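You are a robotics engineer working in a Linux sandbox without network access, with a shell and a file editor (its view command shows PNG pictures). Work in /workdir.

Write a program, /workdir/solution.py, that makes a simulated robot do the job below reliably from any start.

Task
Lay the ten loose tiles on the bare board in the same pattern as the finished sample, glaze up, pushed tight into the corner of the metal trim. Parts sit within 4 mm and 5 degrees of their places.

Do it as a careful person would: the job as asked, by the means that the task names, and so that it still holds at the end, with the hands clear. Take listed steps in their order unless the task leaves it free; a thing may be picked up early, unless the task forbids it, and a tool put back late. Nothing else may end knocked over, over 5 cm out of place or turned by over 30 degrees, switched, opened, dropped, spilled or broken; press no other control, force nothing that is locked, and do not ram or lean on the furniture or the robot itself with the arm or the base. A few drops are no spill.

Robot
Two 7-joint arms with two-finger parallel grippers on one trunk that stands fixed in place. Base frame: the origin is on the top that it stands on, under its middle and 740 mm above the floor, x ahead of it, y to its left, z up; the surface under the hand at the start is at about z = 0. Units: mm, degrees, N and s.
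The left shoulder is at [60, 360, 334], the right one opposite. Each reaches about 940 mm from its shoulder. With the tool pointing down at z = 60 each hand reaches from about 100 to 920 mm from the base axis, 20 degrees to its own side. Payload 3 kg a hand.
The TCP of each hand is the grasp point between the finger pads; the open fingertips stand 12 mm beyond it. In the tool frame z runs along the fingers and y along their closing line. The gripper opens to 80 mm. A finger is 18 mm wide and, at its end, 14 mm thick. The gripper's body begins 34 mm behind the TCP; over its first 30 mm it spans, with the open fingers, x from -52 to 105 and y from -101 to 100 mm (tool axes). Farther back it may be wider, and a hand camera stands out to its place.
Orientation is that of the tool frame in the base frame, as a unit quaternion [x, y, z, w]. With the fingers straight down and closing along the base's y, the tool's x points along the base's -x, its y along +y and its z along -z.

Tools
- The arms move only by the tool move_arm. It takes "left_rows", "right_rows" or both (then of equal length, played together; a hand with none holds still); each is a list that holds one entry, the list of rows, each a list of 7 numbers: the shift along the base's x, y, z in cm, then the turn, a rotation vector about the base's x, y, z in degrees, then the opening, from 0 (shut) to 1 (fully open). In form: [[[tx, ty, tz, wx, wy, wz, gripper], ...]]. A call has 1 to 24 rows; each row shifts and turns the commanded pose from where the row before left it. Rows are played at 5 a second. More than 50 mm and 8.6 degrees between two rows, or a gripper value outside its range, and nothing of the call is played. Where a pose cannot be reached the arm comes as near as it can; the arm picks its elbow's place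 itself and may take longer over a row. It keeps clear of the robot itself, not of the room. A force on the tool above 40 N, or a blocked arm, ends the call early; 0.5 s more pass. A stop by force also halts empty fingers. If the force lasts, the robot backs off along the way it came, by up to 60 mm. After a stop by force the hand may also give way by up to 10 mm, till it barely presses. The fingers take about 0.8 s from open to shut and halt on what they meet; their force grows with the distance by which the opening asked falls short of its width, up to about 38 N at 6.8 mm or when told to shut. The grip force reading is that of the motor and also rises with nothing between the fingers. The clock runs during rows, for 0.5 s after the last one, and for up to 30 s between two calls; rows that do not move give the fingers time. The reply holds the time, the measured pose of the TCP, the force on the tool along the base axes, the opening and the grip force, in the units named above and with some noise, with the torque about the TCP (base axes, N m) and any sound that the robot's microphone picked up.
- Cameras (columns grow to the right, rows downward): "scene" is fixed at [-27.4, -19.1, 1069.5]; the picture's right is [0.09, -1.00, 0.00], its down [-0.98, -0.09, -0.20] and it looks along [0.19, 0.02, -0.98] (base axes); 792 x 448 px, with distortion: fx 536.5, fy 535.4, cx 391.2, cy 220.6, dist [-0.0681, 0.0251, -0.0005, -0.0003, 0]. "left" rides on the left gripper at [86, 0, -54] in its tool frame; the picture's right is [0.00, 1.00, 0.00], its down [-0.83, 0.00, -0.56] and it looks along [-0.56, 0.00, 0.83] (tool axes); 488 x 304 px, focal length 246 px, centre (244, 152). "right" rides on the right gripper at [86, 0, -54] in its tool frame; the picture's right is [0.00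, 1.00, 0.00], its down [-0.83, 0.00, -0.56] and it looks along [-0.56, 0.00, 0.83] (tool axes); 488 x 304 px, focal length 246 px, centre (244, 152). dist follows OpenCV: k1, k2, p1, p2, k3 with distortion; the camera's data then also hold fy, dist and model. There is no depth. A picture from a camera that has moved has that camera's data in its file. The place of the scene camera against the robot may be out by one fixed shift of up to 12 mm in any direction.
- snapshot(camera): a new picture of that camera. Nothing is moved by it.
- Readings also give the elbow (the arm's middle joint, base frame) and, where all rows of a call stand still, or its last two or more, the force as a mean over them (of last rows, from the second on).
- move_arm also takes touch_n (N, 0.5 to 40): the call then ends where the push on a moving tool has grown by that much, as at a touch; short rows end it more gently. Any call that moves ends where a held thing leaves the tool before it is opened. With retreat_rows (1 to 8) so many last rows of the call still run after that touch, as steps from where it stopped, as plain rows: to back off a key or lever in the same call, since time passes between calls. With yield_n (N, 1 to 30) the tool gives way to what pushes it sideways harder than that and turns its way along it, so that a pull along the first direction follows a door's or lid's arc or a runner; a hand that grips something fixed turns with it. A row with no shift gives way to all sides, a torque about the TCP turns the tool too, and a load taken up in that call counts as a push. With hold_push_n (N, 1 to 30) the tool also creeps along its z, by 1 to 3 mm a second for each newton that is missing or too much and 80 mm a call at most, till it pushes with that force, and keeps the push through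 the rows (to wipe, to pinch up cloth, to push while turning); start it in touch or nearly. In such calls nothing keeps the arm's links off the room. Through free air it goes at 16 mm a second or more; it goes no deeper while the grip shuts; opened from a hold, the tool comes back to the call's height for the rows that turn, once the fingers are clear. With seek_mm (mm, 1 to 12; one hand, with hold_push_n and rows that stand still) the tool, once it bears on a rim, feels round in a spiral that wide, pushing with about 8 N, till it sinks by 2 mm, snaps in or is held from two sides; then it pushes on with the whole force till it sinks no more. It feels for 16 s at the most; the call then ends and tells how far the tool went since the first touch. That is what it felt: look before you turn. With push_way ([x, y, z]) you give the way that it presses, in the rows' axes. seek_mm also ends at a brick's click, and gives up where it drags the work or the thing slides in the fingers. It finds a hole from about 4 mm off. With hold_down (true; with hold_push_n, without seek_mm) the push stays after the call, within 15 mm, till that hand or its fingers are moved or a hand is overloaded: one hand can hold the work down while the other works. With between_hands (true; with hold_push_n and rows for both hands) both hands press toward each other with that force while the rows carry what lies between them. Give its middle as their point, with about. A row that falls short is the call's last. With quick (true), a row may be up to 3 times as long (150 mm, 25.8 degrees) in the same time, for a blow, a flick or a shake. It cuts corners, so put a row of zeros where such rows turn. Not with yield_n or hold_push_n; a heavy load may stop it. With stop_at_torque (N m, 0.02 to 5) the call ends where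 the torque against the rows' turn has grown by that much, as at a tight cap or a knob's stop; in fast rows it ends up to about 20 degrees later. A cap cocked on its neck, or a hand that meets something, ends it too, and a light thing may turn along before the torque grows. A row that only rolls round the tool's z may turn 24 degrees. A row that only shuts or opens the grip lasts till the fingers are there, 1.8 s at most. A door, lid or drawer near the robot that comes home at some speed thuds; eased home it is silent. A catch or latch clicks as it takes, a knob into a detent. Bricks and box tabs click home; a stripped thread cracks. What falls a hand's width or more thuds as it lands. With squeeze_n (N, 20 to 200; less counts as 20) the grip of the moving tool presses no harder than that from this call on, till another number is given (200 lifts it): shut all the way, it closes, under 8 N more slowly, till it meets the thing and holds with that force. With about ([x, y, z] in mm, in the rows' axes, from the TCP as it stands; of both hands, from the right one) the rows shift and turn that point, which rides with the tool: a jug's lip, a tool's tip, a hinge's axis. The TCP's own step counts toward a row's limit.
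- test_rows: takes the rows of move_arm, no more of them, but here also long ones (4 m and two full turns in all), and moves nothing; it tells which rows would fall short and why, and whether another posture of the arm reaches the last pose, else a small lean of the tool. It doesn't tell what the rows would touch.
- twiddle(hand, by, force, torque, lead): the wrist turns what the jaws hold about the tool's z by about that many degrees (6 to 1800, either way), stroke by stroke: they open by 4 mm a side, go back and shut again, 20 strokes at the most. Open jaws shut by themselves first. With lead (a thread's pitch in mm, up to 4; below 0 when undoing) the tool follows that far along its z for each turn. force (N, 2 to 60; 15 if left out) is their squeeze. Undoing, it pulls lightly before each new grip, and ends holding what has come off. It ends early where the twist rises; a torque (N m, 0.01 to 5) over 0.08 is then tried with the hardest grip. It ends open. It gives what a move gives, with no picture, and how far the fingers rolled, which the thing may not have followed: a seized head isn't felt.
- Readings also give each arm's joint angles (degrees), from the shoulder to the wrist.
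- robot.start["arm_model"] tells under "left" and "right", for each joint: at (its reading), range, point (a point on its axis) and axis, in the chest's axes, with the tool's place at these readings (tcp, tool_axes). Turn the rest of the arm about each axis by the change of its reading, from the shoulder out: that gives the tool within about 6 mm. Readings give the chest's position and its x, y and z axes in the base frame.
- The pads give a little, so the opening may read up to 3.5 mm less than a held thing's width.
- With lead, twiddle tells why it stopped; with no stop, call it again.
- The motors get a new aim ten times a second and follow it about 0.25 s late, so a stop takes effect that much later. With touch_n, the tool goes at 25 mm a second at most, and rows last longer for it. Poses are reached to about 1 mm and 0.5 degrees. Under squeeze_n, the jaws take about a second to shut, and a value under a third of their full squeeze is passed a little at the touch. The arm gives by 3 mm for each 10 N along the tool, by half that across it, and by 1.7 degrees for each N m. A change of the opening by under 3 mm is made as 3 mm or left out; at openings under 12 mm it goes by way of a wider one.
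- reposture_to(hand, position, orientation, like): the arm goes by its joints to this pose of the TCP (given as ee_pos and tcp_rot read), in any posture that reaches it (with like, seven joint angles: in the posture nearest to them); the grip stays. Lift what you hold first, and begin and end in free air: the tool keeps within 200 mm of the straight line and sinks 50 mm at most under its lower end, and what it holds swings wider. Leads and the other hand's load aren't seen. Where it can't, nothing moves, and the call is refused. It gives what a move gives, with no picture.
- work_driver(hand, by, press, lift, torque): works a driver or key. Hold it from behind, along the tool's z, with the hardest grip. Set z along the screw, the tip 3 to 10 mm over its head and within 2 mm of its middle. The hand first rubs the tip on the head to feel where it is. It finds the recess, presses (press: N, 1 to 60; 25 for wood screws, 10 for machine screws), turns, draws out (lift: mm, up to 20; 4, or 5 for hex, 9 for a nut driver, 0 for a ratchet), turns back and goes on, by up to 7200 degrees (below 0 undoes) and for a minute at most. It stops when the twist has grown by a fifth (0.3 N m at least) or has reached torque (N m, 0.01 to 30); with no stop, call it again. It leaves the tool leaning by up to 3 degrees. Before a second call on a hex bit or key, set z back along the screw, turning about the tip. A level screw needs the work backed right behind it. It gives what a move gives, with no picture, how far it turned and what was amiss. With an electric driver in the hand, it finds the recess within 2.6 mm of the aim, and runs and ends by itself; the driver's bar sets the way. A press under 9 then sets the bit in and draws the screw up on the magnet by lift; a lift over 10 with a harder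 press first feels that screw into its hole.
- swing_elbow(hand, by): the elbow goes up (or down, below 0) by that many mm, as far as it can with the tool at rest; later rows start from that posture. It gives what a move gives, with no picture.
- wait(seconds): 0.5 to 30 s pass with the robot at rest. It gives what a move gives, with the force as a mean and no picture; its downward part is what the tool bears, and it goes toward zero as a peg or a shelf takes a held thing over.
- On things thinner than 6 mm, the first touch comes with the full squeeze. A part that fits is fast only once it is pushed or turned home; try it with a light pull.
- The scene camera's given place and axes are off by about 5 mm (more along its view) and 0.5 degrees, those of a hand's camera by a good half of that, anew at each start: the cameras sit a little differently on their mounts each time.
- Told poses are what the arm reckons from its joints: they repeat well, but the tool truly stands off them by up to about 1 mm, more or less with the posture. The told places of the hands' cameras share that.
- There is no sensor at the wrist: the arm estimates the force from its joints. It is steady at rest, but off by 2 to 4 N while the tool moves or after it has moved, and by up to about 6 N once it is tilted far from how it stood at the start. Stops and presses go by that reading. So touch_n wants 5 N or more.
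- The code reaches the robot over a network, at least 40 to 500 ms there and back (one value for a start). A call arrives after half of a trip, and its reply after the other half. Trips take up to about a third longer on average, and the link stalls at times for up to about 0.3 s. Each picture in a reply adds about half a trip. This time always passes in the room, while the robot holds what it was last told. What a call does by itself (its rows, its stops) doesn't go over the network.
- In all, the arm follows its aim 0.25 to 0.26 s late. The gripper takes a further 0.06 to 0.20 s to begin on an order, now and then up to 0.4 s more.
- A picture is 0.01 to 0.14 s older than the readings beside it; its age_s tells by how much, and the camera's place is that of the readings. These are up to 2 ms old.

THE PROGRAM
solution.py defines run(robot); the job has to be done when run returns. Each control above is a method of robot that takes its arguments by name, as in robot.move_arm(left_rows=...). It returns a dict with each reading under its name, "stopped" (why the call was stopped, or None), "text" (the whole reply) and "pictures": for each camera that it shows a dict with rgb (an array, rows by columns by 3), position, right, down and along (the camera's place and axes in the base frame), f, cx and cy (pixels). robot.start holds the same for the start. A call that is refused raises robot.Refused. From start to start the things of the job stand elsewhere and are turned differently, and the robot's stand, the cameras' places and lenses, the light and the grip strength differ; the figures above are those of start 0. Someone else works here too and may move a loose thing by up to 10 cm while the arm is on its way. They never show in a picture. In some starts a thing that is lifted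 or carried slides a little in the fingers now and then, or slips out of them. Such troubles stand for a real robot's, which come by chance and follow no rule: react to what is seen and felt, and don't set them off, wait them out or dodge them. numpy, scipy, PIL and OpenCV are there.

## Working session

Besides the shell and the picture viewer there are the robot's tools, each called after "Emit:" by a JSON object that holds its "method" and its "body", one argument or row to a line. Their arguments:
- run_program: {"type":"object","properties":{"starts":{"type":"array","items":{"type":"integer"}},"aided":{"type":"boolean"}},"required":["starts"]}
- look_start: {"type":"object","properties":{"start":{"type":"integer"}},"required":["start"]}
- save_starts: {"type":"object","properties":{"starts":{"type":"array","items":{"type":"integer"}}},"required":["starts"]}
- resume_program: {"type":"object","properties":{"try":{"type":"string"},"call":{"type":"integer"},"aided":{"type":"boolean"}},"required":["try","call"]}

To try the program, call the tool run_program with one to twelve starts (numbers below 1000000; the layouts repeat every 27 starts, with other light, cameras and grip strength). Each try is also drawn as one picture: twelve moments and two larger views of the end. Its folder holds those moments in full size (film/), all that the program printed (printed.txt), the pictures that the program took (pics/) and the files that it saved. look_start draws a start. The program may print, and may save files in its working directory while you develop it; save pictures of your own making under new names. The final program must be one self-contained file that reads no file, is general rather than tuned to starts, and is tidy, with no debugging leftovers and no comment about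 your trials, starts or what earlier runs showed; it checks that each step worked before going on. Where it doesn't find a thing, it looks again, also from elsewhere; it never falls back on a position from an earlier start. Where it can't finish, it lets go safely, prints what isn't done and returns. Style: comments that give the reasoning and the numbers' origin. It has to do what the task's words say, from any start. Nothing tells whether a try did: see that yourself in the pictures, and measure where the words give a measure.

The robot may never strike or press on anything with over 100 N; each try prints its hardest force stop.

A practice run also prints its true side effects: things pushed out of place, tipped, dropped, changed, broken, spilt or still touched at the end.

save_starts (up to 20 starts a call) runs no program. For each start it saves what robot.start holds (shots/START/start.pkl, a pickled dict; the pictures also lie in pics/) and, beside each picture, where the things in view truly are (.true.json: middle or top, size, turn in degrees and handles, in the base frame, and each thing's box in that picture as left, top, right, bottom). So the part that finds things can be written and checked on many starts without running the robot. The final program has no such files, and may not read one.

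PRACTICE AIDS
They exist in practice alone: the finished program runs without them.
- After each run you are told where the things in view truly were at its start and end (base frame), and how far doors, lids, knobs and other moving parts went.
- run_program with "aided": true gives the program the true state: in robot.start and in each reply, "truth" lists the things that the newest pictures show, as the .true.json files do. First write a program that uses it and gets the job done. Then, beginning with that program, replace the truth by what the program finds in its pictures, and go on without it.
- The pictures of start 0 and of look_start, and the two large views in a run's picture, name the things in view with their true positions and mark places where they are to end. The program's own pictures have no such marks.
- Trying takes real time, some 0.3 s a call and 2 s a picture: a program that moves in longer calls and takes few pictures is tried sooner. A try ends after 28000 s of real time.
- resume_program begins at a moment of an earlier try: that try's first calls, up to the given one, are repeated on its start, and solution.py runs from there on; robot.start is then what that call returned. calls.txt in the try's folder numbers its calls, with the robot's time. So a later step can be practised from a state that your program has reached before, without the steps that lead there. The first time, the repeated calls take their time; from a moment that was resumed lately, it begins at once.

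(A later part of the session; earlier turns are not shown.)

```bash
cd /workdir; cat src/00_head.py src/10_things.py src/20_arm.py src/30_plan.py
```

```text
"""Lay ten loose tiles on the bare board in the pattern of the finished sample.

The hand cameras survey the table and find the board, the sample and the tiles. The pattern is
read off the sample, counted from the corner of its trim. Working outward from the corner of the
board's trim, each tile is set down a finger's thickness short of its place, pushed home from its
two open sides, and measured before the next one is fetched.

Units are mm, degrees and N. A pose is a 4 x 4 matrix in the base frame.
"""
import contextlib
import copy
import heapq
import itertools

import cv2
import numpy as np
from scipy import ndimage
from scipy.spatial.transform import Rotation

HANDS = ("left", "right")


class Trouble(Exception):
    """A step did not work out; the caller looks again and tries another way."""


# ---------------------------------------------------------------------------------------------
# Poses
# ---------------------------------------------------------------------------------------------

def shift(x=0.0, y=0.0, z=0.0):
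    pose = np.eye(4)
    pose[:3, 3] = x, y, z
    return pose


def turn(axis, degrees):
    i, j = {"x": (1, 2), "y": (2, 0), "z": (0, 1)}[axis]
    c, s = np.cos(np.radians(degrees)), np.sin(np.radians(degrees))
    pose = np.eye(4)
    pose[[i, i, j, j], [i, j, i, j]] = c, -s, s, c
    return pose


def flat_pose(x, y, yaw, z=0.0):
    return shift(x, y, z) @ turn("z", yaw)


def nudge(step):
    """The pose of a shift (first three numbers) and a rotation vector (last three)."""
    pose = shift(*step[:3])
    pose[:3, :3] = Rotation.from_rotvec(step[3:], degrees=True).as_matrix()
    return pose


def inverse(pose):
    return np.linalg.inv(pose)


def apply(pose, points):
    return np.asarray(points, float) @ pose[:3, :3].T + pose[:3, 3]


def yaw_of(pose):
    return np.degrees(np.arctan2(pose[1, 0], pose[0, 0]))


def tilt_of(pose):
    return np.degrees(np.arccos(np.clip(pose[..., 2, 2], -1, 1)))


def wrap(degrees, period=360):
    return (degrees + period / 2) % period - period / 2


def length(vectors):
    return np.linalg.norm(vectors, axis=-1)


def step_between(a, b):
    """Shift and rotation vector, in base axes, that lead from pose a to pose b."""
    spin = Rotation.from_matrix(b[:3, :3] @ a[:3, :3].T).as_rotvec(degrees=True)
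    return b[:3, 3] - a[:3, 3], spin


def apart(a, b):
    """Level distance between two poses."""
    return length(a[:2, 3] - b[:2, 3])


FINGERS_DOWN = turn("y", 180)


# ---------------------------------------------------------------------------------------------
# The things of the job. Their sizes are measured on the parts; their places are always seen.
# ---------------------------------------------------------------------------------------------

CELLS, PITCH, JOINT = 4, 52.0, 1.0   # the pattern has 4 x 4 cells; a tile is a joint short of them
TILE_CELLS = {"yellow": 1, "blue": 1, "green": 2, "white": 2}
TILE_HEIGHT, TILE_RIM = 12.0, 10.0   # the rim is where the glaze's bevel meets the side
BOARD_TOP, TRIM_TOP, TRIM_WIDTH = 12.0, 24.0, 8.0
BOARD_INSIDE = 218.0                 # from the trim's inner face to the open edge opposite
BOARD_MIDDLE = shift(*[(BOARD_INSIDE - TRIM_WIDTH) / 2] * 2)
# The sample is a tiled board like ours that leans on an easel. This is the middle of its glazed
# face in the easel's frame, which lies under the easel's middle with x pointing to its back.
FACE_ON_EASEL = shift(-29.4, 0, 156.4) @ turn("z", 180) @ turn("y", 60)

LOW_MARGIN = 2.5                     # kept beside tiles and trim: the errors of seeing and moving
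TALLEST = 340.0                      # what is allowed for where things are unknown: the easel and a third
TALL_MARGIN = 7.0                    # kept round the easel and other people's things


def box(pose, low, high, sideways=0.0, upward=0.0):
    """A box as (pose of its middle, half sizes), grown by margins."""
    low, high = np.array(low, float), np.array(high, float)
    return pose @ shift(*(low + high) / 2), (high - low) / 2 + (sideways, sideways, upward)


def box_gaps(balls, boxes):
    """Gap between each ball (..., 4) and the nearest of the boxes."""
    gaps = np.full(balls.shape[:-1], np.inf)
    for pose, half in boxes:
        beyond = np.abs((balls[..., :3] - pose[:3, 3]) @ pose[:3, :3]) - half
        gaps = np.minimum(gaps, length(np.maximum(beyond, 0)) + np.minimum(beyond.max(-1), 0))
    return gaps - balls[..., 3]


def as_balls(points, radius=0.0):
    return np.concatenate([points, np.full((*np.shape(points)[:-1], 1), radius)], -1)


def pieces(path, z, size):
    """A level path cut into pieces of about a given size: (pieces, two ends, xyz)."""
    cut = []
    for a, b in zip(path, path[1:]):
        points = np.linspace((*a, z), (*b, z), int(length(np.subtract(a, b)) / size) + 2)
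        cut += zip(points, points[1:])
    return np.array(cut)


class Tile:
    """A tile one or two cells long. Its frame is under its middle, x along its length."""

    def __init__(self, colour, pose):
        self.colour, self.cells, self.pose = colour, TILE_CELLS[colour], pose
        self.half = (np.array([self.cells, 1]) * PITCH - JOINT) / 2
        self.symmetry = 90 * self.cells     # turned by this, it looks the same
        self.outline = self.half * [(1, 1), (-1, 1), (-1, -1), (1, -1), (1, 1)]

    def __str__(self):
        return f"{self.colour} {'square' if self.cells == 1 else 'oblong'} tile"

    def at(self, pose):
        return Tile(self.colour, pose)

    def boxes(self, margin=LOW_MARGIN):
        return [box(self.pose, (*-self.half, 0), (*self.half, TILE_HEIGHT), margin)]

    def solids(self):
        return [box(self.pose, (*-self.half, 0), (*self.half, TILE_RIM))]

    def edges(self):
        return np.vstack([pieces(self.outline, z, 14) for z in (TILE_RIM, 0)])

    def corners(self):
        return apply(self.pose, np.c_[self.outline[:4], np.zeros(4)])

    def balls(self):
        """Balls that fill the tile."""
        r = TILE_HEIGHT / 2 - 0.5
        xs, ys = (np.linspace(r - half, half - r, n)
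                  for half, n in zip(self.half, (2 * self.cells + 1, 3)))
        return as_balls(apply(self.pose, [(x, y, TILE_HEIGHT / 2) for x in xs for y in ys]), r)


class Board:
    """Its frame is under the inner corner of its trim, x and y along the two strips."""

    def __init__(self, pose):
        self.pose = pose

    def boxes(self, margin=LOW_MARGIN):
        low = -TRIM_WIDTH, -TRIM_WIDTH, 0
        return [box(self.pose, low, high, margin) for high in (
            (BOARD_INSIDE, BOARD_INSIDE, BOARD_TOP), (0, BOARD_INSIDE, TRIM_TOP),
            (BOARD_INSIDE, 0, TRIM_TOP))]

    def solids(self):
        return self.boxes(0)

    def edges(self):
        a, b = -TRIM_WIDTH, BOARD_INSIDE
        return np.vstack([pieces([(b, 0), (b, b), (0, b)], BOARD_TOP, 20),
                          pieces([(a, b), (a, a), (b, a), (b, 0), (0, 0), (0, b), (a, b)], TRIM_TOP, 20),
                          pieces([(a, a), (b, a), (b, b), (a, b), (a, a)], 0, 20)])


class Work:
    """The board and its tiles as one thing."""

    def __init__(self, board, tiles):
        self.pose = board.pose
        self.parts = [Board(np.eye(4))] + [tile.at(inverse(board.pose) @ tile.pose) for tile in tiles]

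    def __str__(self):
        return "board"

    def solids(self):
        return [(self.pose @ pose, half) for part in self.parts for pose, half in part.solids()]

    def edges(self):
        return np.vstack([apply(part.pose, part.edges()) for part in self.parts])


class Easel:
    def __init__(self, pose):
        self.pose = pose

    def boxes(self, margin=TALL_MARGIN):
        """Foot plate, front ledge, prop and the sample itself."""
        return [box(self.pose, (-100, -120, 0), (100, 120, 13), margin, margin),
                box(self.pose, (-100, -120, 0), (-66, 120, 46), margin, margin),
                box(self.pose, (0, -113, 0), (75, 113, 200), margin, margin),
                box(self.pose @ FACE_ON_EASEL, (-114, -114, -TRIM_TOP), (114, 114, 0), margin, margin)]

    def solids(self):
        return self.boxes(0)


class Scene:
    """What is believed to be where."""

    def __init__(self):
        self.board = self.easel = None
        self.loose, self.laid = [], []
        self.table = None                   # outline of the table top
        self.clutter = None                 # boxes round other people's things

    def low_things(self):
        return self.loose + self.laid + ([self.board] if self.board else [])

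    def tall_boxes(self):
        """Before the survey all the table is kept clear of, after it the ends far from the job."""
        if self.clutter is None:
            return [box(np.eye(4), (-400, -1500, 0), (1100, 1500, TALLEST))]
        ys = [thing.pose[1, 3] for thing in self.low_things()]
        ends = (-1500, min(ys + [-100]) - 330), (max(ys + [100]) + 330, 1500)
        return self.clutter + self.easel.boxes() + [
            box(np.eye(4), (-400, low, 0), (1100, high, TALLEST)) for low, high in ends]

    def low_boxes(self, without=None):
        return [each for thing in self.low_things() if thing is not without for each in thing.boxes()]

    def solids(self, without=()):
        """What can hide something from a camera."""
        things = [thing for thing in self.low_things() + [self.easel] if thing not in without]
        return [each for thing in things for each in thing.solids()]

    def strays(self):
        """The loose tiles that lie on the board, wholly or in part."""
        footprint = box(self.board.pose, (-TRIM_WIDTH, -TRIM_WIDTH, 0), (BOARD_INSIDE, BOARD_INSIDE, 99))
        return [tile for tile in self.loose if box_gaps(tile.balls(), [footprint]).min() < -4]

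    def move_board(self, pose):
        """The board takes along what lies on it."""
        change = pose @ inverse(self.board.pose)
        for thing in self.laid + self.strays() + [self.board]:
            thing.pose = change @ thing.pose

    def supposing(self, board, laid, loose):
        """A scene to plan in, with the board at a pose and tiles laid at places on it."""
        scene = copy.copy(self)
        scene.board, scene.loose = Board(board), loose
        scene.laid = [place.at(board @ place.pose) for place in laid]
        return scene

    def inside_table(self, point):
        """How far inside the table's edge a point is."""
        return cv2.pointPolygonTest(self.table, (float(point[0]), float(point[1])), True)


# ---------------------------------------------------------------------------------------------
# The arms: kinematics and outline
# ---------------------------------------------------------------------------------------------

# Link lengths are the distances between the joint points of robot.start["arm_model"].
UPPER_ARM, FOREARM, ELBOW_OFFSET, WRIST_OFFSET, WRIST_TO_TCP = 316.0, 384.0, 82.5, 88.0, 207.0
# Each joint's frame in the frame before it (modified Denavit-Hartenberg convention).
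JOINT_FRAMES = [turn("x", twist) @ shift(a, 0, d) for twist, a, d in (
    (0, 0, 0), (-90, 0, 0), (90, 0, UPPER_ARM), (90, ELBOW_OFFSET, 0),
    (-90, -ELBOW_OFFSET, FOREARM), (90, 0, 0), (90, WRIST_OFFSET, 0))]
FINGER_TIP, FINGER_WIDTH, FINGER_THICKNESS, FULL_OPENING = 12.0, 18.0, 14.0, 80.0

# The robot's outline as balls (x, y, z, radius), sized from side views of it.
LINK_BALLS = [np.array(balls, float) for balls in (
    [(0, -75, 0, 56), (0, -30, 0, 60), (0, -25, -65, 60), (0, -5, -120, 58), (0, 0, -170, 57)],
    [(0, 0, 30, 60), (0, 0, 75, 56), (0, -65, 25, 60), (0, -120, 5, 58), (0, -170, 0, 57)],
    [(0, 0, -100, 58), (30, 20, -55, 58), (82, 25, 0, 55), (82, 60, 0, 52)],
    [(0, 0, 25, 55), (0, 0, 60, 52), (-45, 45, 25, 58), (-82, 100, 0, 57)],
    [(0, 0, -225, 56), (0, 35, -185, 48), (0, 72, -140, 33), (0, 84, -100, 31), (0, 88, -58, 36),
     (0, 35, 0, 50), (0, 80, 0, 50)],
    [(0, 0, 0, 50), (45, 0, 0, 48), (88, 38, 0, 46), (88, -10, 0, 46)],
    [(0, 0, 50, 46), (0, 0, 80, 45)])]
HAND_BALLS = np.array(
    [(0, y, z, 25) for y in (-79, -53, -27, 0, 27, 53, 79) for z in (-57, -92)]
    + [(91, 0, -70, 21), (62, 0, -84, 12), (38, 0, -94, 14), (-27, 0, -62, 25),
       (0, 62, -135, 30), (0, -62, -135, 30)], float)
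PEDESTAL_BALLS = np.array(       # from the foot of an arm's first axis
    [(0, 0, 15, 74), (-2, 0, 65, 66), (0, 0, 115, 58), (-60, 0, 65, 66), (-55, 38, 15, 56),
     (-55, -38, 15, 56), (-105, 42, 15, 54), (-105, -42, 15, 54)], float)
POST_BALLS = np.array(           # the post between the arms: foot, cross bar and leaning pole
    [(0, 0, 18, 52), (0, 0, 55, 44)]
    + [(x, y, 93, 20) for x in (-100, -65, -30, 5, 35, 63) for y in (-11, 11)]
    + [(-0.26 * rise, 0, 115 + rise, 25) for rise in range(0, 780, 30)], float)


def finger_balls(opening):
    """Small balls along the edges of the two fingertips, larger ones up the fingers."""
    r = 3.0
    inner, outer = opening / 2 + r, opening / 2 + FINGER_THICKNESS - r
    across = FINGER_WIDTH / 2 - r
    one = [(x, y, z, r) for x in (-across, across) for y in (inner, outer)
           for z in (FINGER_TIP - r, 0)]
    one += [(0, opening / 2 + 10, -12, 10), (0, opening / 2 + 17, -26, 11)]
    return np.vstack([one, np.multiply(one, (1, -1, 1, 1))])


def carry_balls(poses, balls):
    """Balls given in a frame, at each of n poses of that frame: (n, balls, 4)."""
    centres = (poses[:, :3, :3] @ balls[:, :3].T).transpose(0, 2, 1) + poses[:, None, :3, 3]
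    return np.concatenate([centres, np.broadcast_to(balls[:, 3:], (*centres.shape[:2], 1))], -1)


def ball_gaps(a, b):
    """Least gap between the balls a (n, i, 4) and b (n or 1, j, 4), for each n."""
    p, q = a[..., :3], b[..., :3]
    squares = (p * p).sum(-1)[:, :, None] + (q * q).sum(-1)[:, None] - 2 * p @ q.transpose(0, 2, 1)
    return (np.sqrt(np.maximum(squares, 0)) - a[:, :, None, 3] - b[:, None, :, 3]).min((1, 2))


class Arm:
    """One arm. A posture is its seven angles about the z axes of JOINT_FRAMES."""

    def __init__(self, name, start):
        model = start["arm_model"][name]
        self.name = name
        self.side = 1 if name == "left" else -1
        self.shoulder = np.add(start["chest position"], model["point"][0])
        # The left arm and its readings mirror the right one.
        self.signs = np.array([-self.side, 1, -self.side, -1, -self.side, -1, -self.side])
        self.zeros = np.array([0, 0, 0, 0, 0, 180, 0])
        self.limits = np.sort(self.posture_of(np.transpose(model["range"])), axis=0)
        self.tool_frame = shift(z=WRIST_TO_TCP) @ turn("z", 180)
        mirrors = itertools.cycle([(1, -self.side, 1, 1), (1, 1, -self.side, 1)])
        self.link_balls = [balls * mirror for balls, mirror in zip(LINK_BALLS, mirrors)]
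        # Pointing outward with the hand half a metre up, the arm is out of the other one's way.
        self.parked = np.array([90 * self.side, 12, 0, -75, 0, 87, 0], float)
        self.opening = FULL_OPENING
        self.letdowns = []                  # tool poses from which a step has failed
< truncated lines 360-408 >
...ture):
        return np.concatenate(self.balls(self.frames(posture)), axis=1)

    def postures_for(self, tool):
        """All postures that put the tool at a pose, one for every 4 degrees of the spare joint.

        The wrist lies on a circle round the tool's axis. Its distance from the shoulder fixes
        the elbow's angle; the other joints then follow in closed form, with two ways each for
        the wrist's bend and for the shoulder.
        """
        flange = tool @ inverse(self.tool_frame)
        outward = flange[:3, :3].T @ ((flange[:3, 3] - self.shoulder) * (1, 1, 0))
        q7 = np.radians(np.arange(-180, 180, 4.0)) - np.arctan2(outward[1], outward[0])
        q7, bend, flip = (a.ravel() for a in np.meshgrid(q7, (1, -1), (1, -1)))

        def mix(angle, a, b):
            return np.cos(angle)[:, None] * a + np.sin(angle)[:, None] * b

        def dot(a, b):
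            return (a * b).sum(-1)

        x6, y6 = mix(-q7, flange[:3, 0], flange[:3, 1]), -flange[:3, 2]
        back = self.shoulder - (flange[:3, 3] - WRIST_OFFSET * x6)
        upper, lower = np.hypot(UPPER_ARM, ELBOW_OFFSET), np.hypot(FOREARM, ELBOW_OFFSET)
        with np.errstate(invalid="ignore"):     # out of reach gives NaN, which is sorted out below
            q4 = (np.arctan2(UPPER_ARM, ELBOW_OFFSET) + np.arctan2(FOREARM, ELBOW_OFFSET) - 2 * np.pi
                  + np.arccos((upper ** 2 + lower ** 2 - dot(back, back)) / (2 * upper * lower)))
            back_x = ELBOW_OFFSET * (1 - np.cos(q4)) - UPPER_ARM * np.sin(q4)
            back_y = ELBOW_OFFSET * np.sin(q4) - UPPER_ARM * np.cos(q4) - FOREARM
            u, v = dot(back, x6), dot(back, y6)
            q6 = np.arctan2(u, v) + bend * np.arccos(back_y / np.hypot(u, v))
            z5, x5 = mix(q6, y6, x6), mix(-q6, x6, y6)
            x4 = (back - back_y[:, None] * z5) / back_x[:, None]
            q5 = np.arctan2(dot(np.cross(x4, x5), z5), dot(x4, x5))
            x3, z3 = mix(-q4, x4, z5), mix(q4, z5, x4)
            q1 = np.arctan2(flip * z3[:, 1], flip * z3[:, 0])
            q2 = flip * np.arccos(np.clip(z3[:, 2], -1, 1))
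            q3 = np.arctan2(flip * np.cross(z3, x3)[:, 2], -flip * x3[:, 2])
            middle = self.limits.mean(0)
            postures = middle + wrap(np.degrees([q1, q2, q3, q4, q5, q6, q7]).T - middle)
            return postures[self.joint_room(postures).min(-1) > 2]

    def joint_room(self, postures):
        return np.minimum(postures - self.limits[0], self.limits[1] - postures)

    def awkwardness(self, postures):
        """0 to 1 for an easy posture; more near a joint's end or a singularity, or twisted."""
        frames = self.frames(postures)
        axes = np.stack([frame[:, :3, 2] for frame in frames[:7]], 1)
        levers = np.stack([frames[7][:, :3, 3] - frame[:, :3, 3] for frame in frames[:7]], 1)
        jacobian = np.concatenate([np.cross(axes, levers) / UPPER_ARM, axes], -1)
        agility = np.linalg.svd(jacobian, compute_uv=False)[:, -1]
        cramped = np.clip(1 - self.joint_room(postures) / (20, 15, 20, 10, 20, 15, 25), 0, 1)
        twist = np.abs(frames[3][:, 2, 2]) + np.abs(postures[:, [2, 4]]).sum(-1) / 180
        low_elbow = np.clip((450 - frames[3][:, 2, 3]) / 100, 0, None)
        stiff = np.clip(1 - agility / 0.22, 0, 1)
        return 4 * (cramped ** 2).sum(-1) + 8 * stiff ** 2 + twist + low_elbow


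# ---------------------------------------------------------------------------------------------
# Finding clear postures and ways
# ---------------------------------------------------------------------------------------------

# The controller keeps the hand about 105 mm from either arm's first axis and about 20 mm from
# other links (test_rows tells so). Planning with a little more keeps it from cutting a move short.
COLUMN_RADIUS, LINK_MARGIN, POST_MARGIN = 109.0, 26.0, 12.0
TRAVEL_MARGIN = 8.0              # on top of the working margins, for moves through free air
HOVER = 45.0                     # fingertips or a carried tile: 20 mm over the laid tiles


def fixed_balls(arms):
    return np.vstack([POST_BALLS] + [PEDESTAL_BALLS + (*arm.shoulder[:2], 0, 0) for arm in arms])


class Space:
    """Where one arm may be while the other stands in a given posture."""

    def __init__(self, arm, other, other_posture, scene, without=None):
        self.arm, self.scene = arm, scene
        self.other = other.outline(other_posture)
        self.shoulders = arm.shoulder, other.shoulder
        self.fixed = fixed_balls([arm, other])[None]
        self.tall, self.low = scene.tall_boxes(), scene.low_boxes(without)
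        self.known = {}

    def robot_gaps(self, balls):
        gaps = [ball_gaps(balls, self.fixed) - POST_MARGIN,
                ball_gaps(balls, self.other) - LINK_MARGIN]
        for shoulder in self.shoulders:
            away = balls[..., :3] - shoulder
            away[..., 2] = np.maximum(away[..., 2], 0)
            gaps.append((length(away) - balls[..., 3]).min(-1) - COLUMN_RADIUS)
        return np.min(gaps, 0)

    def room_gaps(self, balls):
        """Spare room to the table top and to all that stands on it."""
        low = (balls[..., :3] - balls[..., 3:]).min((0, 1)) - 2 * TRAVEL_MARGIN
        high = (balls[..., :3] + balls[..., 3:]).max((0, 1)) + 2 * TRAVEL_MARGIN
        near = []
        for pose, half in self.tall + (self.low if low[2] < HOVER else []):
            extent = np.abs(pose[:3, :3]) @ half
            if (pose[:3, 3] + extent > low).all() and (pose[:3, 3] - extent < high).all():
                near.append((pose, half))
        return np.minimum(box_gaps(balls, near), balls[..., 2] - balls[..., 3]).min(-1)

    def hand_gaps(self, tools, opening, load=None):
        """Spare room (to the robot, to the room) of hand, fingers and load at each tool pose."""
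        hand = carry_balls(tools, np.vstack([HAND_BALLS, finger_balls(opening)]))
        robot = self.robot_gaps(hand)
        hand[:, :len(HAND_BALLS), 3] += 4   # the body's corners stand out between its balls
        if load is not None:
            carried = carry_balls(tools, load.balls())
            robot = np.minimum(robot, ball_gaps(carried, self.fixed) - LOW_MARGIN)
            hand = np.concatenate([hand, carried], 1)
        return np.array([robot, self.room_gaps(hand)])

    def link_gaps(self, frames):
        """Spare room (to the robot, to the room) of the arm's links in each posture."""
        links = self.arm.balls(frames)
        upper, elbow, wrist = (np.concatenate(part, 1)
                               for part in (links[:2], links[2:4], links[4:7]))
        robot = np.min([self.robot_gaps(wrist),
                        ball_gaps(elbow, self.fixed) - LINK_MARGIN,
                        ball_gaps(np.concatenate([upper, elbow], 1), self.other) - LINK_MARGIN,
                        ball_gaps(np.concatenate([wrist, links[7]], 1), upper) - LINK_MARGIN,
                        ball_gaps(links[7], links[4][:, :5]) - POST_MARGIN], 0)
        room = self.room_gaps(np.concatenate([elbow, wrist], 1)) - TALL_MARGIN
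        return np.array([robot, room])

    def postures_for(self, tool):
        """The postures for a tool pose with their costs, infinite where a link isn't clear."""
        key = tool.round(2).tobytes()
            postures = self.arm.postures_for(tool)
            costs = np.empty(0)
            if len(postures):
                gaps = self.link_gaps(self.arm.frames(postures)).min(0)
                costs = self.arm.awkwardness(postures) + np.clip(1 - gaps / 15, 0, 1)
                costs[gaps < 0] = np.inf
            self.known[key] = postures, costs

    def stance(self, tools, opening, load=None):
        """The postures from which straight rows lead through these tool poses, or None.

        In rows the controller moves the joints as little as it can, so each posture is followed
        to its nearest one at the next pose. The first pose has to be fit for travelling to.
        """
        gaps = self.hand_gaps(np.array(tools), opening, load)
        if gaps.min() < 0 or gaps[1, 0] < TRAVEL_MARGIN / 2:
            return None
        entries, costs = self.postures_for(tools[0])
        entries, costs = entries[np.isfinite(costs)], costs[np.isfinite(costs)]
        reached = entries
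        for before, tool in zip(tools, tools[1:]):
            if not np.isfinite(costs).any():
                return None
            postures, next_costs = self.postures_for(tool)
            if not len(postures):
                return None
            moves = length(reached[:, None] - postures[None])
            nearest = moves.argmin(1)
            costs = np.maximum(costs, next_costs[nearest])
            costs[moves.min(1) > 15 + 0.5 * length(tool[:3, 3] - before[:3, 3])] = np.inf
            reached = postures[nearest]
        if not np.isfinite(costs).any():
            return None
        costs = costs + np.clip(1 - gaps[0].min() / 12, 0, 1)
        costs += 2 * sum(length(np.concatenate(step_between(tools[0], tool))) < 12
                         for tool in self.arm.letdowns)
        good = costs < costs.min() + 1
        return Stance(self.arm, tools, opening, entries[good], costs[good])

    def sweep(self, start, end):
        """Postures from start to end by the joints, so close that no part moves much over 10 mm."""
        levers = np.array([700, 700, 500, 500, 250, 250, 110])
        count = int(length(np.radians(end - start) * levers) / 10) + 2
        return np.linspace(start, end, count)

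    def is_open(self, start, end, opening, load, low):
        """Whether the joints may go straight from start to end. With low, a load has to stay
        level and near the table, so that it lands flat if it slips."""
        frames = self.arm.frames(self.sweep(start, end))
        tools = frames[-1]
        points = tools[:, :3, 3]
        # reposture_to allows 200 mm off the straight line and 50 mm under its lower end.
        if (length(points - np.linspace(points[0], points[-1], len(points))).max() > 170
                or points[:, 2].min() < points[[0, -1], 2].min() - 35):
            return False
        if load is not None:
            carried = tools @ load.pose
            rise, tilt = (30, 10) if low else (250, 45)
            if (carried[:, 2, 3].max() > carried[[0, -1], 2, 3].max() + rise
                    or tilt_of(carried).max() > tilt_of(carried[[0, -1]]).max() + tilt
                    or min(map(self.scene.inside_table, carried[::3, :2, 3])) < 0):
                return False
        # An end that is itself short of a margin only has to be left without getting closer.
        for measure in (lambda: self.hand_gaps(tools, opening, load), lambda: self.link_gaps(frames)):
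            gaps = measure()
            needed = np.minimum((0, TRAVEL_MARGIN), gaps[:, [0, -1]].min(1) - 0.5)
            if (gaps.min(1) < needed).any():
                return False
        return True

    def waypoints(self, start, goal, opening, load, low, chance):
        """Clear postures scattered between two tool poses, and above them."""
        grip = inverse(load.pose) if load is not None else FINGERS_DOWN
        rises = (0, 15) if low else (0, 60, 160, 300)
        tools = [shift(z=rise) @ end for end in (start, goal) for rise in rises]
        for _ in range(70):
            x, y, z = start[:3, 3] + chance.uniform() * (goal - start)[:3, 3] + chance.normal(0, 130, 3)
            z = HOVER + 5 if low else chance.uniform(100, max(380, z))
            tools.append(flat_pose(x, y, chance.uniform(-180, 180), z) @ grip)
        gaps = self.hand_gaps(np.array(tools), opening, load)
        found = []
        for tool in itertools.compress(tools, (gaps[0] > 0) & (gaps[1] > TRAVEL_MARGIN)):
            postures, costs = self.postures_for(tool)
            order = np.argsort(costs + chance.uniform(0, 1, len(costs)))[:2]
            found += [postures[i] for i in order if costs[i] < 5]
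        return found

    def route(self, stance, opening, load=None):
        """Postures that lead from the present one into a stance, or None."""
        start = self.arm.posture
        order = np.argsort(stance.costs + length(stance.postures - start) / 300)[:12:2]
        goals, costs = stance.postures[order], stance.costs[order]
        carrying = load is not None
        if self.is_open(start, goals[0], opening, load, carrying):
            return [goals[0]]
        chance = np.random.default_rng(0)
        for low in (carrying, carrying, False, False):
            between = self.waypoints(self.arm.pose, stance.tools[0], opening, load, low, chance)
            nodes = np.array([*goals, start, *between])
            way = self.search(nodes, 300 * costs,
                              lambda a, b, low=low: self.is_open(a, b, opening, load, low))
            if way:
                return way
        return None

    @staticmethod
    def search(nodes, goal_costs, is_open):
        """A* over the nodes (goals first, then the start); a hop is only tested when it is due."""
        goals = len(goal_costs)
        hops = length(nodes[:, None] - nodes[None]) + 30
        to_go = (hops[:, :goals] + goal_costs).min(1)
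        to_go[:goals] = goal_costs
        queue, came_from, tests = [(0.0, 0.0, goals, goals)], {}, 0
        while queue and tests < 400:
            _, spent, node, parent = heapq.heappop(queue)
            if node in came_from:
                continue
            tests += 1
            if node != parent and not is_open(nodes[parent], nodes[node]):
                continue
            came_from[node] = parent
            if node < goals:
                way = []
                while node != goals:
                    way.insert(0, nodes[node])
                    node = came_from[node]
                return way
            for following in np.argsort(hops[node])[:25].tolist() + list(range(goals)):
                if following not in came_from:
                    total = spent + hops[node, following]
                    heapq.heappush(queue, (total + 1.5 * to_go[following], total, following, node))
        return None


class Stance:
    """Tool poses that one arm can run through in rows, and the postures to begin from."""

    def __init__(self, arm, tools, opening, postures, costs):
        self.arm, self.tools, self.opening = arm, tools, opening
        self.postures, self.costs = postures, costs
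        self.cost = costs.min()


def cheapest(options, make, bound=np.inf):
    """The best of (penalty, *arguments) options; make gives a thing with a cost, or None."""
    best = None
    for penalty, *arguments in sorted(options, key=lambda option: option[0]):
        if penalty >= bound - 0.1:
            break
        made = make(*arguments)
        if made is not None and made.cost + penalty < bound:
            made.cost += penalty
            best, bound = made, made.cost
    return best
```

```bash
cd /workdir; sed -n 72,128p src/20_arm.py; cat src/40_see.py src/45_find.py
```

```text
        self.zeros = np.array([0, 0, 0, 0, 0, 180, 0])
        self.limits = np.sort(self.posture_of(np.transpose(model["range"])), axis=0)
        self.tool_frame = shift(z=WRIST_TO_TCP) @ turn("z", 180)
        mirrors = itertools.cycle([(1, -self.side, 1, 1), (1, 1, -self.side, 1)])
        self.link_balls = [balls * mirror for balls, mirror in zip(LINK_BALLS, mirrors)]
        # Pointing outward with the hand half a metre up, the arm is out of the other one's way.
        self.parked = np.array([90 * self.side, 12, 0, -75, 0, 87, 0], float)
        self.opening = FULL_OPENING
        self.letdowns = []                  # tool poses from which a step has failed
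        self.read(start)
        self.aim = self.pose                # the commanded pose, which rows count from
        picture = start["pictures"][name]
        camera = shift(*picture["position"])
        axes = np.transpose([picture["right"], picture["down"], picture["along"]])
        camera[:3, :3] = Rotation.from_matrix(axes).as_matrix()
        self.mount = inverse(self.pose) @ camera    # the camera in the tool frame; refined later
        self.wood = WOOD                    # the table's colour in this camera; refined later

    def posture_of(self, readings):
        return self.zeros + self.signs * np.asarray(readings, float)

    def readings_of(self, posture):
        return ((posture - self.zeros) * self.signs).tolist()

    def read(self, reply):
        self.posture = self.posture_of(reply[self.name + "_joint angles"])
        self.pose = shift(*reply[self.name + "_ee_pos"])
        self.pose[:3, :3] = Rotation.from_quat(reply[self.name + "_tcp_rot"]).as_matrix()
        self.width = reply[self.name + "_gripper_width"]

    def is_parked(self):
        return np.abs(self.posture - self.parked).max() < 10

    def idleness(self):
        """A small penalty for changing arms."""
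        return 0.8 * self.is_parked()

    def frames(self, postures):
        """Poses of the seven links and of the tool, each (n, 4, 4)."""
        angles = np.radians(np.atleast_2d(postures))
        pose = shift(*self.shoulder)[None]
        frames = []
        for joint_frame, angle in zip(JOINT_FRAMES, angles.T):
            spin = np.tile(np.eye(4), (len(angle), 1, 1))
            spin[:, 0, 0] = spin[:, 1, 1] = np.cos(angle)
            spin[:, 1, 0], spin[:, 0, 1] = np.sin(angle), -np.sin(angle)
            pose = pose @ joint_frame @ spin
            frames.append(pose)
        return frames + [pose @ self.tool_frame]

    def tool_at(self, posture):
        return self.frames(posture)[-1][0]

    def balls(self, frames):
        """The outline of each link and of the hand."""
        return [carry_balls(*pair) for pair in zip(frames, self.link_balls + [HAND_BALLS])]



# ---------------------------------------------------------------------------------------------
# Pictures
# ---------------------------------------------------------------------------------------------

# A colour is (log red/green, log blue/green, log green); shadows change the last number alone.
# Shades are given relative to the table's wood in the same picture, which takes out the camera's
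# cast and exposure. The glazes are set a little pale, as the lamps' sheen makes them.
WOOD = np.array([0.22, -0.35, 4.7])
SHADES = {"yellow": (0.05, -0.50, 0.05), "blue": (-0.42, 0.55, -0.35), "green": (-0.46, 0.06, -0.15),
          "white": (-0.13, 0.21, 0.35), "grey": (-0.14, 0.22, -0.40), "wood": (0, 0, 0)}
SHADE = {name: index for index, name in enumerate([*SHADES, "other", "unseen"])}


def log_colours(rgb):
    red, green, blue = np.moveaxis(np.log(rgb + 4), -1, 0)      # 4: the grain in the dark
    return np.stack([red - green, blue - green, green], -1)


def hidden_by_boxes(eye, points, boxes):
    """Whether a box hides each point from the eye. Shrunk by a hair, none hides its own edges."""
    hidden = np.zeros(points.shape[:-1], bool)
    for pose, half in boxes:
        start, rays = (eye - pose[:3, 3]) @ pose[:3, :3], (points - eye) @ pose[:3, :3] + 1e-9
        a, b = (half - 0.05 - start) / rays, (0.05 - half - start) / rays
        hidden |= np.maximum(np.minimum(a, b).max(-1), 0) < np.minimum(np.maximum(a, b).min(-1), 1)
    return hidden


class View:
    """A hand camera's picture, with the shade of each pixel. Where the robot is, it is unseen."""

    def __init__(self, picture, arm, robot_balls):
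        self.arm, self.tool, self.width = arm, arm.pose, arm.width
        self.focal, self.centre = picture["f"], np.array([picture["cx"], picture["cy"]]) - 0.5
        self.rgb = np.asarray(picture["rgb"], np.float32)
        self.shades = self.sort_colours()
        self.shades[self.robot_mask(robot_balls)] = SHADE["unseen"]

    def sort_colours(self):
        colours = log_colours(cv2.GaussianBlur(self.rgb, (0, 0), 0.7))
        some = colours[::4, ::4].reshape(-1, 3)
        for _ in range(3):
            wooden = length((some - self.arm.wood)[:, :2]) < 0.11   # grey lies 0.26 away
            if wooden.mean() > 0.05:
                self.arm.wood = np.median(some[wooden], axis=0)
        self.wood = self.arm.wood
        distances = [length((colours - self.wood - shade) * (1, 1, 0.15))
                     for shade in SHADES.values()]
        return np.argmin(distances + [np.full_like(distances[0], 0.45)], axis=0)

    def robot_mask(self, robot_balls):
        finger = np.array([(0, 7, 3, 13), (0, 12, -9, 14), (0, 19, -20, 17), (0, 24, -32, 20)])
        finger = finger + (0, self.width / 2, 0, 0)
        camera = inverse(self.pose)[None]
        balls = np.vstack([carry_balls(camera @ self.tool, finger * (1, side, 1, 1))[0]
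                           for side in (1, -1)] + [carry_balls(camera, robot_balls)[0]])
        rows, columns = self.shades.shape
        pixels = np.dstack(np.meshgrid(np.arange(1.5, columns, 4), np.arange(1.5, rows, 4)))
        rays = np.dstack([pixels - self.centre, np.full(pixels.shape[:2], self.focal)])
        along = np.maximum(rays @ balls[:, :3].T / length(rays)[..., None], 0)
        covered = (length(balls[:, :3]) ** 2 - along ** 2 < balls[:, 3] ** 2).any(-1)
        mask = cv2.resize(covered.astype(np.uint8), (columns, rows)) > 0
        return np.pad(mask[3:-3, 3:-3], 3, constant_values=True)

    @property
    def pose(self):
        return self.tool @ self.arm.mount

    def project(self, points):
        local = apply(inverse(self.pose), points)
        return self.centre + self.focal * local[..., :2] / np.maximum(local[..., 2:], 1e-3)

    def shades_at(self, points, solids=()):
        limits = np.subtract(self.shades.shape[::-1], 1)
        pixels = np.clip(self.project(points), 0, limits).round().astype(int)
        shades = self.shades[pixels[..., 1], pixels[..., 0]]
        seen = shades != SHADE["unseen"]
        seen[seen] = ~hidden_by_boxes(self.pose[:3, 3], points[seen], solids)
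        return np.where(seen, shades, SHADE["unseen"])

    def pick(self, image, pixels):
        """Values of an image at a two-dimensional array of pixels."""
        pixels = np.clip(pixels, -10, 10000).astype(np.float32)
        return cv2.remap(image, pixels, None, cv2.INTER_LINEAR, borderMode=cv2.BORDER_REPLICATE)


# ---------------------------------------------------------------------------------------------
# Measuring a thing by its edges
# ---------------------------------------------------------------------------------------------

FLAT, FREE = [0, 1, 5], [0, 1, 2, 3, 4, 5]      # which numbers of a nudge may change


class Pad:
    """A finger's black pad as its hand's camera sees it: a mark that is fixed to the tool."""

    # Tip, flank, heel and back edge, measured with cameras that were calibrated on the board.
    LINES = np.array([[(7, 2, 10.3), (7, 10, 10.3)], [(7, 10.6, 8), (7, 10.6, -3)],
                      [(6, 9.7, -5), (-7, 9.7, -5)], [(-8, 8, -6.6), (-8, 1, -6.6)]])

    def __init__(self, view, side):
        self.pose, self.side = view.tool @ shift(y=side * view.width / 2), side

    def edges(self):
        lines = self.LINES * (1, self.side, 1)
        points = np.linspace(lines[:, 0], lines[:, 1], 5)
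        return np.stack([points[:-1], points[1:]], 2).reshape(-1, 2, 3)


class Scan:
    """How sharply the picture changes across each piece of a thing's edges, at each offset.

    reach is (mm, degrees): how far the thing may be from where it is believed to be.
    """

    STEP = 0.5                                  # pixels

    def __init__(self, view, thing, solids, reach):
        self.reach = reach
        edges = thing.edges()
        ends = view.project(apply(thing.pose, edges))
        seen = length(ends[:, 1] - ends[:, 0]) > 2
        if not isinstance(thing, Pad):
            shades = view.shades_at(apply(thing.pose, edges.mean(1)), solids + thing.solids())
            seen &= shades != SHADE["unseen"]
        middles, ends = edges.mean(1)[seen], ends[seen]
        self.count = len(ends)
        self.middles, self.ends = middles, ends
        if not self.count:
            return
        along = ends[:, 1] - ends[:, 0]
        across = along[:, ::-1] * (-1, 1) / length(along)[:, None]

        # Pixels that each piece moves across itself for a nudge of the thing or of the camera.
        relative = inverse(view.pose) @ thing.pose
        local = apply(relative, middles)
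        depth = local[:, 2:]
        slope = np.c_[across, -(across * local[:, :2] / depth).sum(1)] * view.focal / depth
        own = slope @ relative[:3, :3]
        self.by_thing = np.c_[own, np.radians(np.cross(middles, own))]
        self.by_camera = -np.c_[slope, np.radians(np.cross(local, slope))]
        spin = np.radians(np.cross(middles - middles.mean(0), own))[:, 2]
        self.by_search = np.c_[own[:, :2] * reach[0], spin * reach[1]]

        self.span = int((np.abs(self.by_search).sum(1).max() + 6) / self.STEP)
        offsets = np.arange(-self.span, self.span + 1) * self.STEP
        lines = ends[:, None, 0] + across[:, None] * offsets[:, None]
        profiles = np.mean([view.pick(view.rgb, lines + along[:, None] * part)
                            for part in np.linspace(0.1, 0.9, 9)], 0)
        self.sharpness = length(ndimage.gaussian_filter1d(profiles, 1.4, 1, order=1))
        # A change of hue counts more than one of brightness, which may be a shadow's edge.
        change = ndimage.gaussian_filter1d(log_colours(profiles), 1.6, 1, order=1) / self.STEP
        contrast = length(change * (2, 2, 1))
        self.votes = contrast ** 2 / (contrast ** 2 + 0.08 ** 2)

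    def match(self):
        """Offset and weight of each piece, after a search for the flat shift that suits all."""
        counts = np.clip(np.abs(self.by_search).max(0), 1, (16, 16, 8)).astype(int) * 2 + 1
        tries = np.stack(np.meshgrid(*(np.linspace(-1, 1, n) for n in counts)), -1).reshape(-1, 3)
        columns = np.rint(self.by_search @ tries.T / self.STEP).astype(int) + self.span
        rows = np.arange(self.count)[:, None]
        best = (self.votes[rows, columns].mean(0) - 0.02 * length(tries)).argmax()
        near = np.arange(-5, 6)
        window = columns[:, best, None] + near
        before, here, after = (self.sharpness[rows, window + step] for step in (-1, 0, 1))
        peaks = (here > before) & (here >= after)
        choice = (here * peaks * np.exp(-(near / 4) ** 2)).argmax(1)[:, None]
        between = (after - before) / np.maximum(2 * (2 * here - before - after), 1e-6)
        offsets = (window + between * peaks - self.span)[rows, choice] * self.STEP
        return offsets[:, 0], (self.votes[rows, window] * peaks)[rows, choice][:, 0]


def fit(views, things, solids, reach=(8, 6), free=FLAT, arms=()):
    """Moves the things, and the cameras of the given arms, until the edges suit the pictures.

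    Returns for each thing the share of its visible edges that was found.
    """
    sizes = [len(free)] * len(things) + [6] * len(arms)
    starts = np.cumsum([0] + sizes)
    # What isn't seen stays as it is: things are held weakly, cameras by their stated tolerance.
    hold = np.concatenate([np.full(starts[len(things)], 0.02)] + [(0.2,) * 3 + (2,) * 3] * len(arms))
    for span in (reach, np.divide(reach, 3), (0.3, 0.3)):
        slopes, found, owners = [np.empty((0, starts[-1]))], [np.empty((2, 0))], []
        for view in views:
            pads = [Pad(view, side) for side in (1, -1) if view.arm in arms]
            for index, thing in enumerate(things + pads):
                scan = Scan(view, thing, solids(), span)
                if scan.count < 5:
                    continue
                slope = np.zeros((scan.count, starts[-1]))
                if thing in things:
                    slope[:, starts[index]:starts[index + 1]] = scan.by_thing[:, free]
                if view.arm in arms:
                    first = starts[len(things) + arms.index(view.arm)]
                    slope[:, first:first + 6] = scan.by_camera
                slopes.append(slope)
                found.append(scan.match())
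                owners += [index] * scan.count
        slopes, (offsets, votes) = np.vstack(slopes), np.hstack(found)
        weights = votes
        for tolerance in (4, 2, 1, 0.7, 0.7):   # pixels; strays count less and less
            step = np.linalg.solve(slopes.T * weights @ slopes + np.diag(hold ** 2),
                                   slopes.T * weights @ offsets)
            misses = offsets - slopes @ step
            weights = votes / (1 + (misses / tolerance) ** 2)
        steps = np.split(step, starts[1:-1])
        for thing, part in zip(things, steps):
            thing.pose = thing.pose @ nudge(np.eye(6)[:, free] @ part)
        for arm, part in zip(arms, steps[len(things):]):
            arm.mount = arm.mount @ nudge(part)
    hits = (votes > 0.2) & (np.abs(misses) < 1.5)
    return [hits[np.equal(owners, index)].sum() / max(owners.count(index), 1)
            for index in range(len(things))]


# ---------------------------------------------------------------------------------------------
# Finding things in a set of pictures
# ---------------------------------------------------------------------------------------------

def shares(views, points, solids=()):
    """For each shade, the share of the pictures that show it at each point: (shades, ...)."""
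    shades = np.array([view.shades_at(points, solids) for view in views], np.uint8)
    counts = np.array([(shades == shade).sum(0) for shade in range(SHADE["unseen"])], np.float32)
    return counts / np.maximum(counts.sum(0), 1)


def level_grid(step, z):
    """Points of a level plane over all that the arms reach."""
    axes = np.arange(-150, 950, step), np.arange(-1200, 1200, step), [z]
    return np.stack(np.meshgrid(*axes, indexing="ij"), -1)[:, :, 0]


class Plan:
    """The pictures laid together as a plan of the table at one height."""

    STEP = 3.0

    def __init__(self, views, z, solids):
        self.points = level_grid(self.STEP, z)
        self.shares = dict(zip(SHADE, shares(views, self.points, solids)))
        self.covered = sum(self.shares.values()) - self.shares["wood"]

    def table(self):
        """The outline round the largest stretch of wood."""
        patches, _ = ndimage.label(ndimage.binary_opening(self.shares["wood"] > 0.6, iterations=2))
        if not patches.any():
            raise Trouble("the table wasn't found")
        largest = patches == np.bincount(patches[patches > 0]).argmax()
        return cv2.convexHull(self.points[largest][:, :2].astype(np.float32))

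    def within(self, outline):
        corners = ((outline - self.points[0, 0, :2]) / self.STEP)[..., ::-1].astype(np.int32)
        return cv2.fillConvexPoly(np.zeros(self.points.shape[:2], np.uint8), corners, 1) > 0

    def rectangles(self, inside, around, half, least):
        """(score, pose) of rectangles filled by one map and not lined by another, best first."""
        rim = 12
        count = int(length(half + rim) / self.STEP)
        offsets = np.dstack(np.mgrid[-count:count + 1, -count:count + 1]) * self.STEP
        yaws = np.arange(0, 90 if half[0] == half[1] else 180, 5)
        scores = []
        for yaw in yaws:
            beyond = (np.abs(offsets @ turn("z", yaw)[:2, :2]) - half).max(-1)
            body, lining = beyond < -1, (beyond > 1) & (beyond < rim)
            scores.append(cv2.filter2D(inside, -1, body / body.sum())
                          - cv2.filter2D(around, -1, lining / lining.sum()))
        best, turns = np.max(scores, 0), yaws[np.argmax(scores, 0)]
        peaks = (best > least) & (best == ndimage.maximum_filter(best, int(2 * half[1] / self.STEP)))
        found = [(score, flat_pose(*point[:2], yaw))
                 for score, point, yaw in zip(best[peaks], self.points[peaks], turns[peaks])]
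        return sorted(found, key=lambda pair: -pair[0])


def cell_points(spread):
    """Points on the sample's face, in its frame: (row, column, point, xyz)."""
    middles = (np.arange(CELLS) - (CELLS - 1) / 2) * PITCH
    return np.array([[[(x + dx, y + dy, 0) for dx in spread for dy in spread]
                      for y in middles] for x in middles])


def find_easel(views):
    """Where all pictures agree that each cell of a leaning face has one glaze."""
    rows = apply(FACE_ON_EASEL, cell_points([0]))[:, :, 0]
    step, yaws = 8, np.arange(-60, 61, 6)
    scores = np.zeros((len(yaws), len(TILE_CELLS), *level_grid(step, 0).shape[:2]))
    for cells in rows:
        glazed = shares(views, level_grid(step, cells[0, 2]))[:len(TILE_CELLS)]
        even = ndimage.uniform_filter(glazed, (0, 3, 3))
        for score, yaw in zip(scores, yaws):
            for offset in apply(turn("z", yaw), cells)[:, :2]:
                score += np.roll(even, -np.rint(offset / step).astype(int), (1, 2)) / CELLS ** 2
    scores = np.minimum(scores, 0.4).sum(1)     # a face of one colour, such as a sign, isn't it
    index, *place = np.unravel_index(scores.argmax(), scores.shape)
    pose = flat_pose(*level_grid(step, 0)[tuple(place)][:2], yaws[index])
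    points = apply(FACE_ON_EASEL, cell_points([-22, 0, 22]))
    for step in (4, 1.5):
        tries = [pose @ flat_pose(step * x, step * y, step * yaw / 2)
                 for x, y, yaw in itertools.product(range(-4, 5), repeat=3)]
        glazed = shares(views, np.array([apply(each, points) for each in tries]))[:len(TILE_CELLS)]
        scores = glazed.mean(-1).max(0).mean((1, 2))
        pose = tries[scores.argmax()]
    if scores.max() < 0.6:
        raise Trouble("the sample wasn't found")
    return Easel(pose)


def trim_turn(views, middle, distance):
    """Which way a board's frame is turned about its middle, told by the two bright strips."""
    strip = np.linspace((-distance, -90, 0), (-distance, 90, 0), 19)[:, None] + np.outer((-2, 0, 2), (1, 0, 0))
    glints = []
    for quarter in range(4):
        points = apply(middle @ turn("z", 90 * quarter), strip)
        found = []
        for view in views:
            # Blue tells the metal best from both the dark board and the orange wood.
            blue = np.log(view.pick(view.rgb, view.project(points))[..., 2] + 4).max(1)
            found += list(blue[view.shades_at(points[:, 1]) != SHADE["unseen"]] - view.wood[1:].sum())
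        glints.append(np.mean(found) if found else -1)
    return 90 * np.argmax(glints + np.roll(glints, -1)), glints


def pairings(cells, colours):
    """All ways to cover the cells with tiles of their colours, each tile as a list of cells."""
    if not cells:
        yield []
        return
    first = row, column = min(cells)
    shapes = ([[first]] if TILE_CELLS[colours[first]] == 1
              else [[first, (row + 1, column)], [first, (row, column + 1)]])
    for shape in shapes:
        if all(cell in cells and colours[cell] == colours[first] for cell in shape):
            yield from ([shape] + rest for rest in pairings(cells - set(shape), colours))


def read_pattern(views, easel):
    """The sample's tiles in the frame of a board, pushed tight, in an order fit for laying."""
    face = easel.pose @ FACE_ON_EASEL
    yaw, easel.dbg = trim_turn(views, face, (CELLS * PITCH + TRIM_WIDTH) / 2)
    face = face @ turn("z", yaw)
    glazed = shares(views, apply(face, cell_points([-14, 0, 14])))[:len(TILE_CELLS)].mean(-1)
    easel.dbg2 = glazed.max(0).min()
    colours = {cell: list(TILE_CELLS)[index] for cell, index in np.ndenumerate(glazed.argmax(0))}
    ways = list(pairings(set(colours), colours))
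    if glazed.max(0).min() < 0.5 or not ways:
        raise Trouble("the sample's pattern couldn't be read")

    def tile_of(shape, corner):
        tile = Tile(colours[shape[0]], turn("z", 90 * (shape[-1][1] - shape[0][1])))
        return tile.at(shift(*(corner - tile.corners().min(0)[:2]), BOARD_TOP) @ tile.pose)

    def joints_seen(way):
        board = face @ shift(-CELLS * PITCH / 2, -CELLS * PITCH / 2, -BOARD_TOP - TILE_HEIGHT)
        tiles = [tile_of(shape, np.multiply(shape[0], PITCH) + JOINT / 2) for shape in way]
        return sum(fit(views, [tile.at(board @ tile.pose) for tile in tiles], list, (2, 2)))

    shapes = max(ways, key=joints_seen) if len(ways) > 1 else ways[0]
    # A tile is due once all between it and the two strips are laid; it comes to rest on those.
    places, ends = [], {}
    while shapes:
        before = [[[tuple(cell - step) for cell in np.array(shape) if tuple(cell - step) not in shape
                    and min(cell - step) >= 0] for step in np.eye(2, dtype=int)] for shape in shapes]
        index = next(i for i, sides in enumerate(before) if set(sides[0] + sides[1]) <= set(ends))
        corner = [max([ends[cell][axis] for cell in side], default=0)
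                  for axis, side in enumerate(before[index])]
        places.append(tile_of(shapes[index], corner))
        ends.update(dict.fromkeys(shapes.pop(index), places[-1].corners().max(0)))
    return places


def find_board(views, scene):
    """A square of the board's size that isn't wood, with wood round it and a board's edges."""
    plan = Plan(views, BOARD_TOP, scene.easel.solids())
    covered = plan.covered * plan.within(scene.table)
    for _, middle in plan.rectangles(covered, plan.covered, BOARD_MIDDLE[:2, 3] + TRIM_WIDTH, 0.5)[:3]:
        yaw, glints = trim_turn(views, middle @ shift(z=TRIM_TOP), BOARD_INSIDE / 2)
        board = Board(middle @ turn("z", yaw) @ inverse(BOARD_MIDDLE))
        board.dbg = glints
        if fit(views, [board], scene.easel.solids)[0] > 0.6:
            return board
    raise Trouble("the board wasn't found")


def find_tiles(views, scene, colours):
    """Adds tiles of these colours to the scene: what has their shade and edges, surest first."""
    plan = Plan(views, TILE_RIM, scene.solids())
    rated = []
    for colour in set(colours):
        glazed = plan.shares[colour] * plan.within(scene.table)
        around = (glazed + plan.covered) / 2
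        for score, pose in plan.rectangles(glazed, around, Tile(colour, None).half, 0.25)[:6]:
            tile = Tile(colour, pose)
            found = fit(views, [tile], scene.solids, (6, 6))[0]
            tile.dbg = score, found
            if found > 0.7:
                rated.append((score + found, tile))
    scene.dbg = [t for _, t in rated]
    colours = list(colours)
    for _, tile in sorted(rated, key=lambda pair: -pair[0]):
        if tile.colour in colours and box_gaps(tile.balls(), scene.solids()).min() > -4:
            colours.remove(tile.colour)
            scene.loose.append(tile)


def find_clutter(views, scene, robot_balls):
    """Boxes round all else on the table, each as high as no picture shows wood through it."""
    step, solids = 6, scene.solids()

    def filled(points):
        seen = shares(views, points, solids)
        return (seen.sum(0) > 0) & (seen[SHADE["wood"]] < 0.3)

    ground = level_grid(step, 8)
    footprint = filled(ground)
    spots = as_balls(ground[footprint], 15)
    footprint[footprint] = ((box_gaps(spots, solids) > 0) & (ball_gaps(spots[:, None], robot_balls[None]) > 15)
                            & (np.array([scene.inside_table(spot) for spot in spots]) > 25))
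    patches, count = ndimage.label(footprint, np.ones((3, 3)))
    boxes = []
    for patch in range(1, count + 1):
        points = top = ground[patches == patch]
        if len(points) >= 6:
            height = 8
            while len(top) and height < TALLEST:
                height += 10
                top = top[filled(top * (1, 1, 0) + (0, 0, height))]
            overhang = max(0, height - 80) / 2  # what is tall may be wider than its foot
            boxes.append(box(np.eye(4), (*points.min(0)[:2], 0), (*points.max(0)[:2], height),
                             step + overhang + TALL_MARGIN, TALL_MARGIN))
    return boxes
```

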